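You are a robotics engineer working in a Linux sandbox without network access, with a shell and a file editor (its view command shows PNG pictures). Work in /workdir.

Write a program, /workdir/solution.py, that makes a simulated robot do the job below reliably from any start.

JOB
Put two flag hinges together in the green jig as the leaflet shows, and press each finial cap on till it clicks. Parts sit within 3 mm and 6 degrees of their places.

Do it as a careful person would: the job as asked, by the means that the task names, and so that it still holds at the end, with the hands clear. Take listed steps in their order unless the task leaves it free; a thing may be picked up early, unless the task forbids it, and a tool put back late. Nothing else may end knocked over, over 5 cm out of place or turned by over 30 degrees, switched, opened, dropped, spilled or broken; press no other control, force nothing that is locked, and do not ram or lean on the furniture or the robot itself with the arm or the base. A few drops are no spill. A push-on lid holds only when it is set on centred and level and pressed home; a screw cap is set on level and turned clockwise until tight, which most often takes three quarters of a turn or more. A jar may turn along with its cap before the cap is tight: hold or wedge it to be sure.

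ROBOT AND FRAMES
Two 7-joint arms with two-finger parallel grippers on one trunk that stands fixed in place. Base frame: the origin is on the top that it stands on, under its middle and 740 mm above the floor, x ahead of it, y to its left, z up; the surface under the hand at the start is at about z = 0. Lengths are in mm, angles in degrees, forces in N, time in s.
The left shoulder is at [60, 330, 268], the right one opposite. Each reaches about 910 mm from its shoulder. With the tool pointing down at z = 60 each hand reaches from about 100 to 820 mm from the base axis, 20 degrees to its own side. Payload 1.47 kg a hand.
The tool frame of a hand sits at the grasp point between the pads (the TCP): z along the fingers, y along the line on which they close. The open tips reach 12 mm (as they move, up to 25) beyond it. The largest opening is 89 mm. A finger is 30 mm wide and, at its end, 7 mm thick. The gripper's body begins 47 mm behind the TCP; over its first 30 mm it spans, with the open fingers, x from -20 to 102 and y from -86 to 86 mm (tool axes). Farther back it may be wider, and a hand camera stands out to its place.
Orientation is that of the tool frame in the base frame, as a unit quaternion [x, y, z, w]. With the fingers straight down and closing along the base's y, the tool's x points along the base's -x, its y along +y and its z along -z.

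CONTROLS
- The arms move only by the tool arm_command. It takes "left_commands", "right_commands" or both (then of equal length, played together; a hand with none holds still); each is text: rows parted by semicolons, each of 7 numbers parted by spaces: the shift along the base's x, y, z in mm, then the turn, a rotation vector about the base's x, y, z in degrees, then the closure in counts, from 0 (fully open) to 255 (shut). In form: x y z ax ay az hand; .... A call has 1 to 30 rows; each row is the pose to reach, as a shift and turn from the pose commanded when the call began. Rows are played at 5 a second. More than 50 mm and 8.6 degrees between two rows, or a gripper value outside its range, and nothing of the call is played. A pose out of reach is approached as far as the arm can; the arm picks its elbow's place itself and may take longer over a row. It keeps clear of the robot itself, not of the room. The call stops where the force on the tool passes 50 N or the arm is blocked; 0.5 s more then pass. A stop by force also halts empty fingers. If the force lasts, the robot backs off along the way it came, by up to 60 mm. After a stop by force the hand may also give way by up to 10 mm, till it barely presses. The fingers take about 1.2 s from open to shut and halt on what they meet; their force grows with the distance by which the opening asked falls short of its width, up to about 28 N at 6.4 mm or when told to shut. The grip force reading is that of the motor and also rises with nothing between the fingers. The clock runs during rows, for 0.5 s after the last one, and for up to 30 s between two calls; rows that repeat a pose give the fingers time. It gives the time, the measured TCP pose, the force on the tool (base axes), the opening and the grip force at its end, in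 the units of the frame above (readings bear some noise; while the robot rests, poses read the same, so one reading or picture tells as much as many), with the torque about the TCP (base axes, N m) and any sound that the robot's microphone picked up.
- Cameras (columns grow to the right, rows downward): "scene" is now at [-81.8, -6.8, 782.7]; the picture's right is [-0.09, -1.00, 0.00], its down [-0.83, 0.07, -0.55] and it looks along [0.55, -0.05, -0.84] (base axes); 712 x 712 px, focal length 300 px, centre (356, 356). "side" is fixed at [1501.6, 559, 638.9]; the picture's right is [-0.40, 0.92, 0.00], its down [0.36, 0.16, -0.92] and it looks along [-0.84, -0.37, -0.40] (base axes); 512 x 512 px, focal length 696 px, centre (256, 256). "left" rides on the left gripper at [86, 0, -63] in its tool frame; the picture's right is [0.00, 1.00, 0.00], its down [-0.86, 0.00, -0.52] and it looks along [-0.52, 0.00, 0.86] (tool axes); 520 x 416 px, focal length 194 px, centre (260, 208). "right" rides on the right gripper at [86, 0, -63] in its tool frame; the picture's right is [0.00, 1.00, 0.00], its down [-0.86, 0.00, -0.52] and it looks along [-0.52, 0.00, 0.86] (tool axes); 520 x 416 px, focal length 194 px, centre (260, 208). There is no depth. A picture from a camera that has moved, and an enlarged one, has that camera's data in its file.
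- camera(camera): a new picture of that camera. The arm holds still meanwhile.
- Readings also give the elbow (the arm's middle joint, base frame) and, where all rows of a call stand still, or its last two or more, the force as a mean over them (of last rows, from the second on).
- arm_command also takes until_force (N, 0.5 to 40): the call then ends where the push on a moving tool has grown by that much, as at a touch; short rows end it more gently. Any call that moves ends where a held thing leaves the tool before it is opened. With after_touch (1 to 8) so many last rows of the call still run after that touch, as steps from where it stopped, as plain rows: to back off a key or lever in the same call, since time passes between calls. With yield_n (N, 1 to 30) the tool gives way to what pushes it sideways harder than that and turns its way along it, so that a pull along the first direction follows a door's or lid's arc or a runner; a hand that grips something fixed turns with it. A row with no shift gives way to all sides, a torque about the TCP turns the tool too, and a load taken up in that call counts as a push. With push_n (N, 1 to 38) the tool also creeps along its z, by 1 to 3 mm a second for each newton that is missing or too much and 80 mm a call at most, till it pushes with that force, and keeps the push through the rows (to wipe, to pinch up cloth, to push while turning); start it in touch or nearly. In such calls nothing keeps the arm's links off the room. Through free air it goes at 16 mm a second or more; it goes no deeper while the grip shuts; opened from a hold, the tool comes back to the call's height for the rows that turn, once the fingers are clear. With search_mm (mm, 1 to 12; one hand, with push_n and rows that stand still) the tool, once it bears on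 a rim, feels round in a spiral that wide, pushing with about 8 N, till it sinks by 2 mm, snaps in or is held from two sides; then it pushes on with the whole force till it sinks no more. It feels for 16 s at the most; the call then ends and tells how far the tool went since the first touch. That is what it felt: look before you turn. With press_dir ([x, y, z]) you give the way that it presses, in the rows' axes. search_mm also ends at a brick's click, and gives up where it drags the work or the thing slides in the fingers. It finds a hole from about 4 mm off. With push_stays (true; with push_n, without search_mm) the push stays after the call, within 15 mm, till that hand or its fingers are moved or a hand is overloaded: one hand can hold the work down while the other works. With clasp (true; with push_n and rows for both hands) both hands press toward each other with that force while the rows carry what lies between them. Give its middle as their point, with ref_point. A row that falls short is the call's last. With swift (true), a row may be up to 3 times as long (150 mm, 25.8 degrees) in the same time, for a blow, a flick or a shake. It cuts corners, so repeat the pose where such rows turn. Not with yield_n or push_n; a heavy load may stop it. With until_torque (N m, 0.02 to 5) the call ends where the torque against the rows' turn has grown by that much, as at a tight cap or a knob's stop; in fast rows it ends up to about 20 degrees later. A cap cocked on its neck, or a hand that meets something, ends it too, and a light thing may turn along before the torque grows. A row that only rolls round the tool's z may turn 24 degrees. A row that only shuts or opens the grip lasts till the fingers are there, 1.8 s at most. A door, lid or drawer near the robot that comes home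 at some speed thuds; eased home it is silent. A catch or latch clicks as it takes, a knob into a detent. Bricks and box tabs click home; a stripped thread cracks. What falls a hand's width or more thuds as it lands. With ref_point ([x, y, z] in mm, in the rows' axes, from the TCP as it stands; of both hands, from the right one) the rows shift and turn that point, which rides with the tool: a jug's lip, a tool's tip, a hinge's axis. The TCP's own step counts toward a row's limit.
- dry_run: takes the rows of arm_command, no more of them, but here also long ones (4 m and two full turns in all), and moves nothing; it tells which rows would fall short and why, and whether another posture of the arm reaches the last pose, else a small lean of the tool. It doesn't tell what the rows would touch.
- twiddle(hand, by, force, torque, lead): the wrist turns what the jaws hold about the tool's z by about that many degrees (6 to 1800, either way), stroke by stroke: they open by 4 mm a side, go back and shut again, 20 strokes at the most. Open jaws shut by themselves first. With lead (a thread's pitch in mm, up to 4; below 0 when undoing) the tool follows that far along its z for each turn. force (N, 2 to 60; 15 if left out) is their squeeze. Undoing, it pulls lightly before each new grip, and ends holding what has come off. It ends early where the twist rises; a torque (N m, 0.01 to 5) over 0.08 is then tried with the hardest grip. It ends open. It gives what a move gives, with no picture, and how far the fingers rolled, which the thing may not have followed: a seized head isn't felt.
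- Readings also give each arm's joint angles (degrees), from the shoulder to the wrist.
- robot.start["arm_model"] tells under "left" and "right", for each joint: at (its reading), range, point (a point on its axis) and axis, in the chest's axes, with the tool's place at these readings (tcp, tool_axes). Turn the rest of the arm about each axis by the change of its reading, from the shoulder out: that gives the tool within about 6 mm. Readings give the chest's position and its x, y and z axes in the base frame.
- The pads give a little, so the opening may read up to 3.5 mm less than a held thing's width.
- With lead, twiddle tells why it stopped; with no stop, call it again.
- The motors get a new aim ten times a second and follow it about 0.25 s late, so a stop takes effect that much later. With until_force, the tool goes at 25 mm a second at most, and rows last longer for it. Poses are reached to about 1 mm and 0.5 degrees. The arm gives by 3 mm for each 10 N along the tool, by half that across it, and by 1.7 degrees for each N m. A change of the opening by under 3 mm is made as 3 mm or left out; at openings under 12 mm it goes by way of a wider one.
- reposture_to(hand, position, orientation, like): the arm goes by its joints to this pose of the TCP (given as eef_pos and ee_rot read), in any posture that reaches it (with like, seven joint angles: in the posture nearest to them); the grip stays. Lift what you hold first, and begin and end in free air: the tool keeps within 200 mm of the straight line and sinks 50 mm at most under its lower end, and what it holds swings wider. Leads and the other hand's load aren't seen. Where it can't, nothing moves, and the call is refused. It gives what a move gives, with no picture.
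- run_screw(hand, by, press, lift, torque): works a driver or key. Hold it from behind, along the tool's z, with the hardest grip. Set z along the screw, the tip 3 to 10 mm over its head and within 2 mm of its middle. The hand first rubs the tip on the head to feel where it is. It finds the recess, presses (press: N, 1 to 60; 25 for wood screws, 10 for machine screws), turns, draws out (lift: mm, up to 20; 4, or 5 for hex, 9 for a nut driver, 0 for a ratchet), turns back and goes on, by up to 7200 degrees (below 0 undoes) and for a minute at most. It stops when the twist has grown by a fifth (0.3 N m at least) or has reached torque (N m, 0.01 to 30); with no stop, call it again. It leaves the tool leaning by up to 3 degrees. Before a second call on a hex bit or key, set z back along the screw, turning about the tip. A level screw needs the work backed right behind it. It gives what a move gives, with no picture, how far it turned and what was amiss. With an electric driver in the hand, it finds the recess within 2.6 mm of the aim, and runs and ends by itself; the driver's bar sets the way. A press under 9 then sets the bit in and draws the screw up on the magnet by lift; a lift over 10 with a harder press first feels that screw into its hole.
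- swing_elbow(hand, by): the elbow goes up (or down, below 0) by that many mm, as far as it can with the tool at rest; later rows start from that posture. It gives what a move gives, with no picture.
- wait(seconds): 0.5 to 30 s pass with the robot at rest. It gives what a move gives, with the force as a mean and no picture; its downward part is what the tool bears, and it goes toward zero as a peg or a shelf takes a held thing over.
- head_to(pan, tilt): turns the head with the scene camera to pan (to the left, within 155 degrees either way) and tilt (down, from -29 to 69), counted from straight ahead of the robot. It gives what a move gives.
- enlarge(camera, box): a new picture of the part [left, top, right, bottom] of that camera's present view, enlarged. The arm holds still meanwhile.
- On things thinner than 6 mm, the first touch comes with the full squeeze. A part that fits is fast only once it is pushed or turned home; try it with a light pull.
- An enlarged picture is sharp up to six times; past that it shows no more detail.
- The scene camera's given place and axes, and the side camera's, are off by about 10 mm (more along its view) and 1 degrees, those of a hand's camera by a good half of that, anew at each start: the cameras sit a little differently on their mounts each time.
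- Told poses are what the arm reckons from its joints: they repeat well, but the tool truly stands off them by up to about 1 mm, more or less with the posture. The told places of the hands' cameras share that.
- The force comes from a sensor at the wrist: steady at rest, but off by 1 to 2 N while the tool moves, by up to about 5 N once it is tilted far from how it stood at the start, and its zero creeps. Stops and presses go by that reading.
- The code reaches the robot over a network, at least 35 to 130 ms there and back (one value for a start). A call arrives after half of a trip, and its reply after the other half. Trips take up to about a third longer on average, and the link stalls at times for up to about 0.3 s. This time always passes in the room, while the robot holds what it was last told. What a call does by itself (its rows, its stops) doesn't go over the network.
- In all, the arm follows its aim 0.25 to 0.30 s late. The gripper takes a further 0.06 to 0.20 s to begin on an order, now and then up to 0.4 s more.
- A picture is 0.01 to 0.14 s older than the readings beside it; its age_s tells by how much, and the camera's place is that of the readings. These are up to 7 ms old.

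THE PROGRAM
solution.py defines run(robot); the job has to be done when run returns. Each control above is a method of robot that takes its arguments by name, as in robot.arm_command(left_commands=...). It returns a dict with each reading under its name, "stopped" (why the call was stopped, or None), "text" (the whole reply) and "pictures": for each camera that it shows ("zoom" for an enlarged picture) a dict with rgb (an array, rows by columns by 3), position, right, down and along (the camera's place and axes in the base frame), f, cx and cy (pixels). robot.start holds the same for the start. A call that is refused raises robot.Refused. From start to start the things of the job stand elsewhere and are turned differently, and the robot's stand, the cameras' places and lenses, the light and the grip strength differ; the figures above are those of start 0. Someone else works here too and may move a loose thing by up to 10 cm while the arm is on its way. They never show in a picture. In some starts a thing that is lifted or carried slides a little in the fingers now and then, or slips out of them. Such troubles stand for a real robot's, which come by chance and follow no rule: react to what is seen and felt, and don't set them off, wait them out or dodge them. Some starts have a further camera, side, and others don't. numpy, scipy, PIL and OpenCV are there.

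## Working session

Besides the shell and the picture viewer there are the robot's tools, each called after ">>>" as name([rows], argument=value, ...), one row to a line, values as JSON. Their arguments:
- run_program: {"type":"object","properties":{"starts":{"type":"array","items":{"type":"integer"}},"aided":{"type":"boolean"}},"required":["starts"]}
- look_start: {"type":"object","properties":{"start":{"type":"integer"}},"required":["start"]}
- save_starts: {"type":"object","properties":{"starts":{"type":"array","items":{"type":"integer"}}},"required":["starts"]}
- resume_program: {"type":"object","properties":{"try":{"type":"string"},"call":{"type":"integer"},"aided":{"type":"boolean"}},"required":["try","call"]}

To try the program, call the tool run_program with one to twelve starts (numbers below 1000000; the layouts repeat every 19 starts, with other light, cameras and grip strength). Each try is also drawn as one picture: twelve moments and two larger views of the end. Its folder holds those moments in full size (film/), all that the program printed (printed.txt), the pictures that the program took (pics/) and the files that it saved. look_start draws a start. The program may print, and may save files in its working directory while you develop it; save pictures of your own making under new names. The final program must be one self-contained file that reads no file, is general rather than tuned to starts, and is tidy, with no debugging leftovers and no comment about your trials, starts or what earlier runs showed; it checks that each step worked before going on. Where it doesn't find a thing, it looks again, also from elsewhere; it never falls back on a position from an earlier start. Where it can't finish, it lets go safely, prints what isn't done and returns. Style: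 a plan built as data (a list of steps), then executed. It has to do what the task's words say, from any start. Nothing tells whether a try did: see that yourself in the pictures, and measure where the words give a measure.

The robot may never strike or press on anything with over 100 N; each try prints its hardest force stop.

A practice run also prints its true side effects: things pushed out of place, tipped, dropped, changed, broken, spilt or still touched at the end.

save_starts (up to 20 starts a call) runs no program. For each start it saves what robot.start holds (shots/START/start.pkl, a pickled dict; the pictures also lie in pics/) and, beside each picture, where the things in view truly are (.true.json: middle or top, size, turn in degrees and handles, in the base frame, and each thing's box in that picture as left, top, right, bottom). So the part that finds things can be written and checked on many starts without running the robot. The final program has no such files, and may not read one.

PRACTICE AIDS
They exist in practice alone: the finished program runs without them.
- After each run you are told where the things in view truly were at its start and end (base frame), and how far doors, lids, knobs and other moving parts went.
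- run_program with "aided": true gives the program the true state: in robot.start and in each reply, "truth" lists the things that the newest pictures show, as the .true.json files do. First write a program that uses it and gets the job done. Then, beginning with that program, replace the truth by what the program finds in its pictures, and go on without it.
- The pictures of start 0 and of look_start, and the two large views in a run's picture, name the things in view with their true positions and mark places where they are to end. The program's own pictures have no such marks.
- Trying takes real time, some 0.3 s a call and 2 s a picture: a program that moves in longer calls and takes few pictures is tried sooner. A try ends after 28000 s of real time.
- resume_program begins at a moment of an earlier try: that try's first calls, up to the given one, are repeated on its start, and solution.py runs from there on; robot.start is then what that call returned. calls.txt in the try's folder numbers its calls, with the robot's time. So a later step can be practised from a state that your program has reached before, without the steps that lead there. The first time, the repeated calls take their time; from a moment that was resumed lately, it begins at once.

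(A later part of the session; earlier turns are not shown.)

```bash
cd /workdir && ls -la . src dev runs
```

```text
.:
total 44
drwxr-xr-x  8 agent agent 4096 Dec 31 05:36 .
drwxr-xr-x 22 root  root  4096 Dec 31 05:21 ..
drwxr-xr-x  2 agent agent 4096 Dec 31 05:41 dev
drwxr-xr-x  2 agent agent 4096 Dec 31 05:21 pics
drwxr-xr-x 15 agent agent 4096 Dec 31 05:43 runs
drwxr-xr-x 41 agent agent 4096 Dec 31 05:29 shots
-rw-r--r--  1 agent agent 5957 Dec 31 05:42 solution.py
drwxr-xr-x  2 agent agent 4096 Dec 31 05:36 src
drwxr-xr-x  3 agent agent 4096 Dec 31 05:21 start0

dev:
total 16300
drwxr-xr-x 2 agent agent    4096 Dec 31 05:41 .
drwxr-xr-x 8 agent agent    4096 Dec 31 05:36 ..
-rw-r--r-- 1 agent agent    3165 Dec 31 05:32 base.py
-rw-r--r-- 1 agent agent     440 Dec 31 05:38 cal0.pkl
-rw-r--r-- 1 agent agent     474 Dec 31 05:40 cal1.pkl
-rw-r--r-- 1 agent agent     518 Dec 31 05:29 cmp.py
-rw-r--r-- 1 agent agent    1799 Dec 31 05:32 kin.py
-rw-r--r-- 1 agent agent 4501137 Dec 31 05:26 leaflet.png
-rw-r--r-- 1 agent agent    2275 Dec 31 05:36 lib.py
-rw-r--r-- 1 agent agent 2837388 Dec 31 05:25 m0.png
-rw-r--r-- 1 agent agent 2928584 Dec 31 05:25 m1.png
-rw-r--r-- 1 agent agent 2634195 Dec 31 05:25 m2.png
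-rw-r--r-- 1 agent agent    2229 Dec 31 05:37 meas1.py
-rw-r--r-- 1 agent agent    3163 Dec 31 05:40 meas2.py
-rw-r--r-- 1 agent agent    2994 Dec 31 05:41 meas3.py
-rw-r--r-- 1 agent agent    2271 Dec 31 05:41 meas4.py
-rwxr-xr-x 1 agent agent     740 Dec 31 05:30 mo.py
-rw-r--r-- 1 agent agent     426 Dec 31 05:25 mont.py
-rw-r--r-- 1 agent agent    1062 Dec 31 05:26 rect.py
-rw-r--r-- 1 agent agent     728 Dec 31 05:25 tab.py
-rw-r--r-- 1 agent agent 2017824 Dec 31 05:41 v.png
-rw-r--r-- 1 agent agent 1699399 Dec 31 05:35 v2.png

runs:
total 60
drwxr-xr-x 15 agent agent 4096 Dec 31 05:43 .
drwxr-xr-x  8 agent agent 4096 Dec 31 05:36 ..
drwxr-xr-x  4 agent agent 4096 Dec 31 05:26 002_start5
drwxr-xr-x  4 agent agent 4096 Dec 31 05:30 004_start0
drwxr-xr-x  4 agent agent 4096 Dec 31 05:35 005_start0
drwxr-xr-x  4 agent agent 4096 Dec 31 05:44 006_start19
drwxr-xr-x  4 agent agent 4096 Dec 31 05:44 006_start20
drwxr-xr-x  4 agent agent 4096 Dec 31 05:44 006_start21
drwxr-xr-x  4 agent agent 4096 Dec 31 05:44 006_start22
drwxr-xr-x  4 agent agent 4096 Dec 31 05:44 006_start23
drwxr-xr-x  4 agent agent 4096 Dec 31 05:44 006_start24
drwxr-xr-x  4 agent agent 4096 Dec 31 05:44 006_start25
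drwxr-xr-x  4 agent agent 4096 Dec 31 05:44 006_start26
drwxr-xr-x  4 agent agent 4096 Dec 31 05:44 006_start27
drwxr-xr-x  4 agent agent 4096 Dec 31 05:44 006_start28

src:
total 36
drwxr-xr-x 2 agent agent  4096 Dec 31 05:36 .
drwxr-xr-x 8 agent agent  4096 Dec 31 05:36 ..
-rw-r--r-- 1 agent agent   231 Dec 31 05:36 p0_head.py
-rw-r--r-- 1 agent agent  9552 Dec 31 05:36 p1_geometry.py
-rw-r--r-- 1 agent agent 10332 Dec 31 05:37 p3_fitting.py
```

```bash
cd /workdir && cat src/p0_head.py src/p1_geometry.py src/p3_fitting.py
```

```text
"""Puts two flag hinges together in the green jig."""

import itertools
from dataclasses import dataclass
from functools import cached_property, lru_cache

import cv2
import numpy as np
from scipy.spatial.transform import Rotation


# ---------------------------------------------------------------- poses and shapes

X, Y, Z = np.eye(3)


def unit(v):
    v = np.asarray(v, float)
    return v / np.maximum(np.linalg.norm(v, axis=-1, keepdims=True), 1e-9)


def pose(place=(0, 0, 0), axes=None):
    """A 4 x 4 pose from a place and a rotation matrix."""
    T = np.eye(4)
    T[:3, 3] = place
    if axes is not None:
        T[:3, :3] = axes
    return T


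def shift(x=0.0, y=0.0, z=0.0):
    return pose((x, y, z))


def turn(axis, degrees):
    return pose(axes=cv2.Rodrigues(unit(axis) * np.radians(degrees))[0])


def inverse(T):
    return pose(-T[:3, 3] @ T[:3, :3], T[:3, :3].T)


def carry(T, points):
    """Points given in the frame T, in the frame that T is given in."""
    return np.asarray(points, float) @ T[:3, :3].T + T[:3, 3]


def frame(place, z, x):
    """The pose with this z axis whose x axis comes nearest to x."""
    z = unit(z)
    y = unit(np.cross(z, x))
    return pose(place, np.column_stack([np.cross(y, z), y, z]))


def heading(v):
    return np.degrees(np.arctan2(v[1], v[0]))


def angle_between(a, b):
    return np.degrees(np.arccos(np.clip(unit(a) @ unit(b), -1, 1)))


def rotation_vector(A, B):
    """The turn in degrees, about the outer axes, that takes pose A to pose B."""
    return Rotation.from_matrix(B[:3, :3] @ A[:3, :3].T).as_rotvec(degrees=True)


def distance(A, B):
    return float(np.linalg.norm(A[:3, 3] - B[:3, 3]))


def blend(A, B, part):
    spin = Rotation.from_rotvec(rotation_vector(A, B) * part, degrees=True).as_matrix()
    return pose(A[:3, 3] + (B[:3, 3] - A[:3, 3]) * part, spin @ A[:3, :3])


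@dataclass
class Solid:
    """A box, or a tube about its z axis: what blocks sight and motion."""
    at: np.ndarray
    half: np.ndarray
    round: bool = False
    bore: float = 0.0

    def clearance(self, points):
        q = np.abs((points - self.at[:3, 3]) @ self.at[:3, :3])
        if self.round:
            q = np.stack([np.hypot(q[..., 0], q[..., 1]), q[..., 2]], -1) - self.half[1:]
        else:
            q -= self.half
        outside = np.maximum(q, 0)
        return np.sqrt((outside * outside).sum(-1)) + np.minimum(q.max(-1), 0)

    def hides(self, points, eye, grow):
        """Which of the points this solid, grown a little, hides from the eye."""
        p = (points - self.at[:3, 3]) @ self.at[:3, :3]
        d = (eye - points) @ self.at[:3, :3] + 1e-9
        half = self.half + grow
        ends = np.stack([(-half - p) / d, (half - p) / d])
        near, far = ends.min(0), ends.max(0)
        if not self.round:
            return np.maximum(near.max(1), 0) < np.minimum(far.min(1), 1)
        a, b, c = (d[:, :2] ** 2).sum(1), (p * d)[:, :2].sum(1), (p[:, :2] ** 2).sum(1)

        def span(radius):
            root = np.sqrt(np.maximum(b * b - a * (c - radius ** 2), 0))
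            return (-b - root) / a, (-b + root) / a

        enter, leave = span(half[0])
        enter = np.maximum(np.maximum(enter, near[:, 2]), 0)
        leave = np.minimum(np.minimum(leave, far[:, 2]), 1)
        hidden = enter < leave
        if self.bore:
            bore_enter, bore_leave = span(self.bore - grow)
            hidden &= (enter < bore_enter) | (leave > bore_leave)
        return hidden


class Shape:
    """A thing's solids and the edges that show in a picture of it."""

    def __init__(self, spacing):
        self.spacing = spacing
        self.solids = []
        self.creases = np.zeros((0, 4, 3))      # point, tangent, the normals of both faces
        self.flanks = np.zeros((0, 6))          # axis x, axis y, radius, z, normal r, normal z

    def steps(self, length, least=1):
        count = max(least, int(length / self.spacing + 0.37))
        return (np.arange(count)[:, None] + 0.5) / count

    def crease(self, points, tangents, normal_a, normal_b, at=np.eye(4)):
        rows = np.stack(np.broadcast_arrays(points, tangents, normal_a, normal_b), 1) @ at[:3, :3].T
        rows[:, 0] += at[:3, 3]
        self.creases = np.concatenate([self.creases, rows])

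    def line(self, a, b, normal_a, normal_b, at=np.eye(4)):
        a, b = np.array(a, float), np.array(b, float)
        self.crease(a + (b - a) * self.steps(np.linalg.norm(b - a)), unit(b - a), normal_a, normal_b, at)
        return self

    def circle(self, radius, normal_a, normal_b, at):
        """A crease round the z axis of at; the normals are given as (radial, z)."""
        angle = 2 * np.pi * self.steps(2 * np.pi * radius, 8)
        out = np.cos(angle) * X + np.sin(angle) * Y
        self.crease(radius * out, np.cross(Z, out), normal_a[0] * out + normal_a[1] * Z,
                    normal_b[0] * out + normal_b[1] * Z, at)
        return self

    def lathe(self, profile, sharp, x=0.0, y=0.0):
        """Edges of a turned profile of (radius, z), anticlockwise; sharp lists its creases."""
        profile = np.array(profile, float)
        runs = np.roll(profile, -1, 0) - profile
        normals = unit(runs[:, ::-1] * [1, -1])
        for i in sharp:
            self.circle(profile[i, 0], normals[i - 1], normals[i], shift(x, y, profile[i, 1]))
        for corner, run, normal in zip(profile, runs, normals):
            if normal[0] > 0.3:
                rows = [[x, y, *p, *normal] for p in corner + run * self.steps(np.linalg.norm(run))]
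                self.flanks = np.concatenate([self.flanks, rows])
        return self

    def prism(self, x0, x1, section, at=np.eye(4), foot=True):
        """Edges of an anticlockwise (y, z) section drawn out along x; its first side is its foot."""
        corners = np.array([[0, y, z] for y, z in section], float)
        normals = unit(np.cross(np.roll(corners, -1, 0) - corners, X))
        for i, corner in enumerate(corners):
            after = corners[(i + 1) % len(corners)]
            if foot or i > 1:
                self.line(corner + x0 * X, corner + x1 * X, normals[i - 1], normals[i], at)
            if foot or i > 0:
                self.line(corner + x0 * X, after + x0 * X, normals[i], -X, at)
                self.line(corner + x1 * X, after + x1 * X, normals[i], X, at)
        return self

    def block(self, low, high, at=np.eye(4)):
        low, high = np.array(low, float), np.array(high, float)
        self.solids.append(Solid(at @ pose((low + high) / 2), np.abs(high - low) / 2))
        return self

    def box(self, low, high, at=np.eye(4)):
        """A block with its edges."""
        (x0, y0, z0), (x1, y1, z1) = low, high
        return self.block(low, high, at).prism(x0, x1, [(y0, z0), (y1, z0), (y1, z1), (y0, z1)], at)

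    def tube(self, radius, z0, z1, bore=0.0, at=np.eye(4)):
        half = np.array([radius, radius, (z1 - z0) / 2])
        self.solids.append(Solid(at @ shift(z=(z0 + z1) / 2), half, True, bore))
        return self

    def rod(self, a, b, radius):
        run = np.subtract(b, a)
        return self.tube(radius, 0, np.linalg.norm(run), at=frame(a, run, (0.53, 0.67, 0.19)))

    @cached_property
    def ball(self):
        """Middle and radius of a ball round all solids."""
        signs = np.array(list(itertools.product((-1, 1), repeat=3)))
        corners = np.concatenate([carry(s.at, signs * s.half) for s in self.solids])
        middle = (corners.min(0) + corners.max(0)) / 2
        return middle, np.linalg.norm(corners - middle, axis=1).max()

    def clearance(self, points):
        return np.min([s.clearance(points) for s in self.solids], 0)

    def hides(self, points, eye, grow):
        return np.any([s.hides(points, eye, grow) for s in self.solids], 0)

    def edges(self, eye):
        """All edge points and tangents for this eye, and which of them it sees."""
        points, tangents, normal_a, normal_b = self.creases.transpose(1, 0, 2)
        sight = unit(eye - points)
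        facing = np.maximum((sight * normal_a).sum(1), (sight * normal_b).sum(1)) > 0.03
        found = [(points, tangents, facing)]
        x, y, radius, z, normal_r, normal_z = self.flanks.T
        reach = np.hypot(eye[0] - x, eye[1] - y) + 1e-9
        cosine = (radius - normal_z * (eye[2] - z) / normal_r) / reach
        for side in (-1, 1):
            angle = np.arctan2(eye[1] - y, eye[0] - x) + side * np.arccos(np.clip(cosine, -1, 1))
            c, s = np.cos(angle), np.sin(angle)
            found.append((np.column_stack([x + radius * c, y + radius * s, z]),
                          np.column_stack([-normal_z * c, -normal_z * s, normal_r]), np.abs(cosine) < 0.9))
        points, tangents, facing = (np.concatenate(column) for column in zip(*found))
        return points, tangents, facing & ~self.hides(points, eye, -0.08)


@dataclass(eq=False)
class Thing:
    kind: str
    shape: Shape
    at: np.ndarray
    score: float = 0.0

    @property
    def middle(self):
        return carry(self.at, self.shape.ball[0])

    @property
    def lean(self):
        return angle_between(self.at[:3, 2], Z)

    def placed(self, at):
        return Thing(self.kind, self.shape, at, self.score)

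    def clearance(self, points):
        return self.shape.clearance(carry(inverse(self.at), points))

    def hides(self, points, eye, grow=0.5):
        rays = eye - points
        along = np.clip(((self.middle - points) * rays).sum(1) / (rays * rays).sum(1), 0, 1)
        near = np.linalg.norm(points + along[:, None] * rays - self.middle, axis=1) < self.shape.ball[1] + grow
        if near.any():
            local = inverse(self.at)
            near[near] = self.shape.hides(carry(local, points[near]), carry(local, eye), grow)
        return near


# ---------------------------------------------------------------- fitting shapes to pictures

class Mount:
    """How a camera truly sits, in the frame in which it is said to sit."""

    def __init__(self):
        self.error = np.eye(4)


class View:
    """One picture with its camera, and the parts of the robot that stood in it."""

    def __init__(self, picture, mount, robot_parts=()):
        self.rgb = np.ascontiguousarray(picture["rgb"])
        self.size = np.array(self.rgb.shape[1::-1])
        self.f = picture["f"]
        self.centre = np.array([picture["cx"], picture["cy"]]) - 0.5
        self.told = frame(picture["position"], picture["along"], picture["right"])
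        self.mount = mount
        self.robot_parts = list(robot_parts)

    @property
    def at(self):
        return self.told @ self.mount.error

    @property
    def eye(self):
        return self.at[:3, 3]

    @cached_property
    def tones(self):
        """The picture smoothed, on a scale on which dark edges count as much as light ones."""
        return cv2.GaussianBlur(np.sqrt(self.rgb.astype(np.float32) + 6) * 20, (0, 0), 0.8)

    @cached_property
    def grain(self):
        """The usual step in tone between neighbouring pixels where there is no edge."""
        steps = np.sqrt((np.diff(self.tones[::4], axis=1) ** 2).mean(-1))
        return max(float(np.percentile(steps, 40)), 0.25)

    def project(self, points):
        p = carry(inverse(self.at), points)
        return p[..., :2] / np.maximum(p[..., 2:], 1.0) * self.f + self.centre

    def scale(self, point):
        """Pixels for each millimetre at a point."""
        return self.f / max(carry(inverse(self.at), point)[2], 1.0)

    def rays(self, pixels):
        xy = (np.asarray(pixels, float) - self.centre) / self.f
        return np.concatenate([xy, np.ones_like(xy[..., :1])], -1) @ self.at[:3, :3].T

    def on_level(self, pixels, z):
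        rays = self.rays(pixels)
        return self.eye + rays * (z - self.eye[2]) / np.minimum(rays[..., 2:], -1e-3)

    def holds(self, pixels, border=2):
        return ((pixels > border) & (pixels < self.size - 1 - border)).all(-1)

    def sees(self, points, others=(), border=2):
        seen = self.holds(self.project(points), border)
        for other in [*others, *self.robot_parts]:
            seen[seen] = ~other.hides(points[seen], self.eye)
        return seen

    def outline(self, thing, others=()):
        """A thing's edges in view: points, pixels, normals in the picture, and weights."""
        points, tangents, seen = thing.shape.edges(carry(inverse(thing.at), self.eye))
        points, tangents = carry(thing.at, points[seen]), tangents[seen] @ thing.at[:3, :3].T
        seen = self.sees(points, [other for other in others if other is not thing])
        points, tangents = points[seen], tangents[seen]
        pixels = self.project(points)
        normals = unit(self.project(points + 0.1 * tangents) - pixels)[:, ::-1] * [1, -1]
        weights = np.linalg.norm(np.cross(tangents, unit(points - self.eye)), axis=1)
        return points, pixels, normals, weights

    def steps_across(self, pixels, normals, reach):
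        """Edges met along each normal: how far off they lie and how clear they are (0 to 1)."""
        offsets = np.arange(-reach - 2, reach + 3)
        along = np.array([-3, -1.5, 0, 1.5, 3])[:, None, None, None] * (normals[:, None, ::-1] * [1, -1])
        grid = (pixels[:, None] + offsets[:, None] * normals[:, None] + along).astype(np.float32)
        lines = np.stack([cv2.remap(self.tones, g, None, cv2.INTER_LINEAR, borderMode=cv2.BORDER_REPLICATE)
                          for g in grid])
        tones = lines.mean(0)
        slope = np.sqrt(((tones[:, 2:] - tones[:, :-2]) ** 2).mean(-1)) / 2
        askew = np.sqrt(((lines[3] - lines[1]) ** 2).mean(-1))[:, 2:-2] / 3
        before, peak, after = slope[:, :-2], slope[:, 1:-1], slope[:, 2:]
        fine = (after - before) / (2 * np.maximum(2 * peak - before - after, 1e-6))
        clear = np.clip((peak / self.grain - 1.0) / 2.0, 0, 1) * np.clip(2.0 - 2.5 * askew / (peak + 1e-6), 0, 1)
        return offsets[2:-2] + np.clip(fine, -0.5, 0.5), clear * ((peak > before) & (peak >= after))

    def misfit(self, pixels, normals, blur):
        """How far off the edge that belongs to each point lies, and the trust in that."""
        offsets, clear = self.steps_across(pixels, normals, int(2.5 * blur + 1))
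        likely = clear * np.exp(-0.5 * (offsets / blur) ** 2)
        total = likely.sum(1)
        return (likely * offsets).sum(1) / (total + 1e-9), total / (total + 0.25)

    def support(self, thing, others=(), slack=1.0):
        """The length of a thing's edges that the picture bears out, and the length in view."""
        _, pixels, normals, weights = self.outline(thing, others)
        if not len(pixels):
            return 0.0, 0.0
        offsets, clear = self.steps_across(pixels, normals, int(2 * slack + 1))
        met = (clear * np.exp(-0.5 * (offsets / slack) ** 4)).max(1)
        return float(met @ weights) * thing.shape.spacing, float(weights.sum()) * thing.shape.spacing


def agreement(views, thing, others=(), slack=1.0):
    """The share of a thing's edges that the views bear out; low where little of it is in view."""
    met, shown = np.sum([view.support(thing, others, slack) for view in views], 0)
    return met / max(shown, 0.8 * thing.shape.ball[1] * len(views) ** 0.5)


FREE = (20, 20, 20, 20, 20, 20)
FIXED = (1e-4,) * 6
ON_TOP = (20, 20, 1e-4, 1e-4, 1e-4, 10)
ON_TOP_NEARLY = (20, 20, 1.0, 0.1, 0.1, 10)


def nudge(twist, about):
    """The small motion (mm, radians) about a point, as a pose."""
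    return pose(about + twist[:3], cv2.Rodrigues(twist[3:])[0]) @ pose(-about)


def fit(views, freedoms, others=(), mounts=None, blurs=(4, 3, 2, 1.5, 1, 0.8, 0.8)):
    """Moves things, and cameras on their mounts, till their edges lie on those in the views.

    freedoms and mounts tell for each how far it may go along and about three axes (mm, degrees).
    """
    unknowns = {**freedoms, **(mounts or {})}
    slots = {unknown: slice(6 * i, 6 * i + 6) for i, unknown in enumerate(unknowns)}
    stiffness = np.concatenate([[*f[:3], *np.radians(f[3:])] for f in unknowns.values()]) ** -2.0
    gone = np.zeros(len(stiffness))
    screens = list(dict.fromkeys([*freedoms, *others]))
    for blur in blurs:
        system, pull = np.diag(stiffness), -stiffness * gone
        for view, thing in itertools.product(views, freedoms):
            points, pixels, normals, weights = view.outline(thing, screens)
            if not len(points):
                continue
            misfit, trust = view.misfit(pixels, normals, blur)
            p = carry(inverse(view.at), points)
            slope = np.column_stack([normals, -(normals * p[:, :2]).sum(1) / p[:, 2]]) * view.f / p[:, 2:]
            outer = slope @ view.at[:3, :3].T
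            rows = np.zeros((len(points), len(gone)))
            rows[:, slots[thing]] = np.hstack([outer, np.cross(points - thing.middle, outer)])
            if view.mount in slots:
                rows[:, slots[view.mount]] = -np.hstack([slope, np.cross(p, slope)])
            weighed = rows.T * trust * weights / blur ** 2
            system += weighed @ rows
            pull += weighed @ misfit
        step = np.linalg.solve(system, pull)
        gone += step
        for thing in freedoms:
            thing.at = nudge(step[slots[thing]], thing.middle) @ thing.at
        for mount in mounts or ():
            mount.error = mount.error @ nudge(step[slots[mount]], np.zeros(3))


class EdgeMap:
    """Where edges of each of twelve directions lie in part of a view, at a coarser scale."""

    def __init__(self, view, middle, radius, density):
        self.view = view
        self.zoom = min(1.0, density / view.scale(middle))
        self.density = self.zoom * view.scale(middle)
        half = int(radius * self.density) + 4
        self.corner = np.round(view.project(middle) * self.zoom) - half
        tones = view.tones if self.zoom > 0.8 else cv2.GaussianBlur(view.tones, (0, 0), 0.5 / self.zoom)
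        warp = np.column_stack([np.eye(2) * self.zoom, -self.corner])
        patch = cv2.warpAffine(tones, warp, (2 * half + 1,) * 2, borderMode=cv2.BORDER_REPLICATE)
        inside = cv2.warpAffine(np.ones(tones.shape[:2], np.float32), warp, (2 * half + 1,) * 2)
        dx, dy = cv2.Scharr(patch, -1, 1, 0, scale=1 / 32), cv2.Scharr(patch, -1, 0, 1, scale=1 / 32)
        xx, xy, yy = (dx * dx).mean(-1), (dx * dy).mean(-1), (dy * dy).mean(-1)
        slope, direction = np.sqrt(xx + yy), 0.5 * np.arctan2(2 * xy, xx - yy)
        ridge = slope - 0.6 * cv2.GaussianBlur(slope, (0, 0), 1.5)
        clear = np.clip(ridge / max(view.grain * self.zoom ** 0.5, 0.6) - 0.4, 0, 1) * inside
        self.maps = np.stack([self.spread(clear * np.cos(direction - k * np.pi / 12) ** 16) for k in range(12)])

    @staticmethod
    def spread(response):
        response = response.astype(np.float32)
        return cv2.GaussianBlur(cv2.dilate(response, np.ones((2, 2))), (0, 0), 0.6)

    def slide(self, thing, reach, others=()):
        """Slides a thing level by up to reach mm to where its edges match best."""
        _, pixels, normals, weights = self.view.outline(thing, others)
        if weights.sum() * thing.shape.spacing < 0.8 * thing.shape.ball[1]:
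            return Thing(thing.kind, thing.shape, thing.at)
        span = int(reach * self.density + 0.5)
        windows = np.lib.stride_tricks.sliding_window_view(self.maps, (2 * span + 1,) * 2, (1, 2))
        some = slice(None, None, 1 + len(pixels) // 160)
        cell = np.round(pixels[some] * self.zoom - self.corner + 0.5).astype(int) - span
        cell = np.clip(cell, 0, windows.shape[1] - 1)
        direction = np.round(np.arctan2(normals[some, 1], normals[some, 0]) * 12 / np.pi).astype(int) % 12
        share = (weights[some] / weights[some].sum()).astype(np.float32)
        scores = np.einsum("i,ijk->jk", share, windows[direction, cell[:, 1], cell[:, 0]])
        _, score, _, best = cv2.minMaxLoc(scores)
        middle = thing.middle
        moved = self.view.on_level(self.view.project(middle) + (np.array(best) - span) / self.zoom, middle[2])
        return Thing(thing.kind, thing.shape, pose(moved - middle) @ thing.at, score)
```

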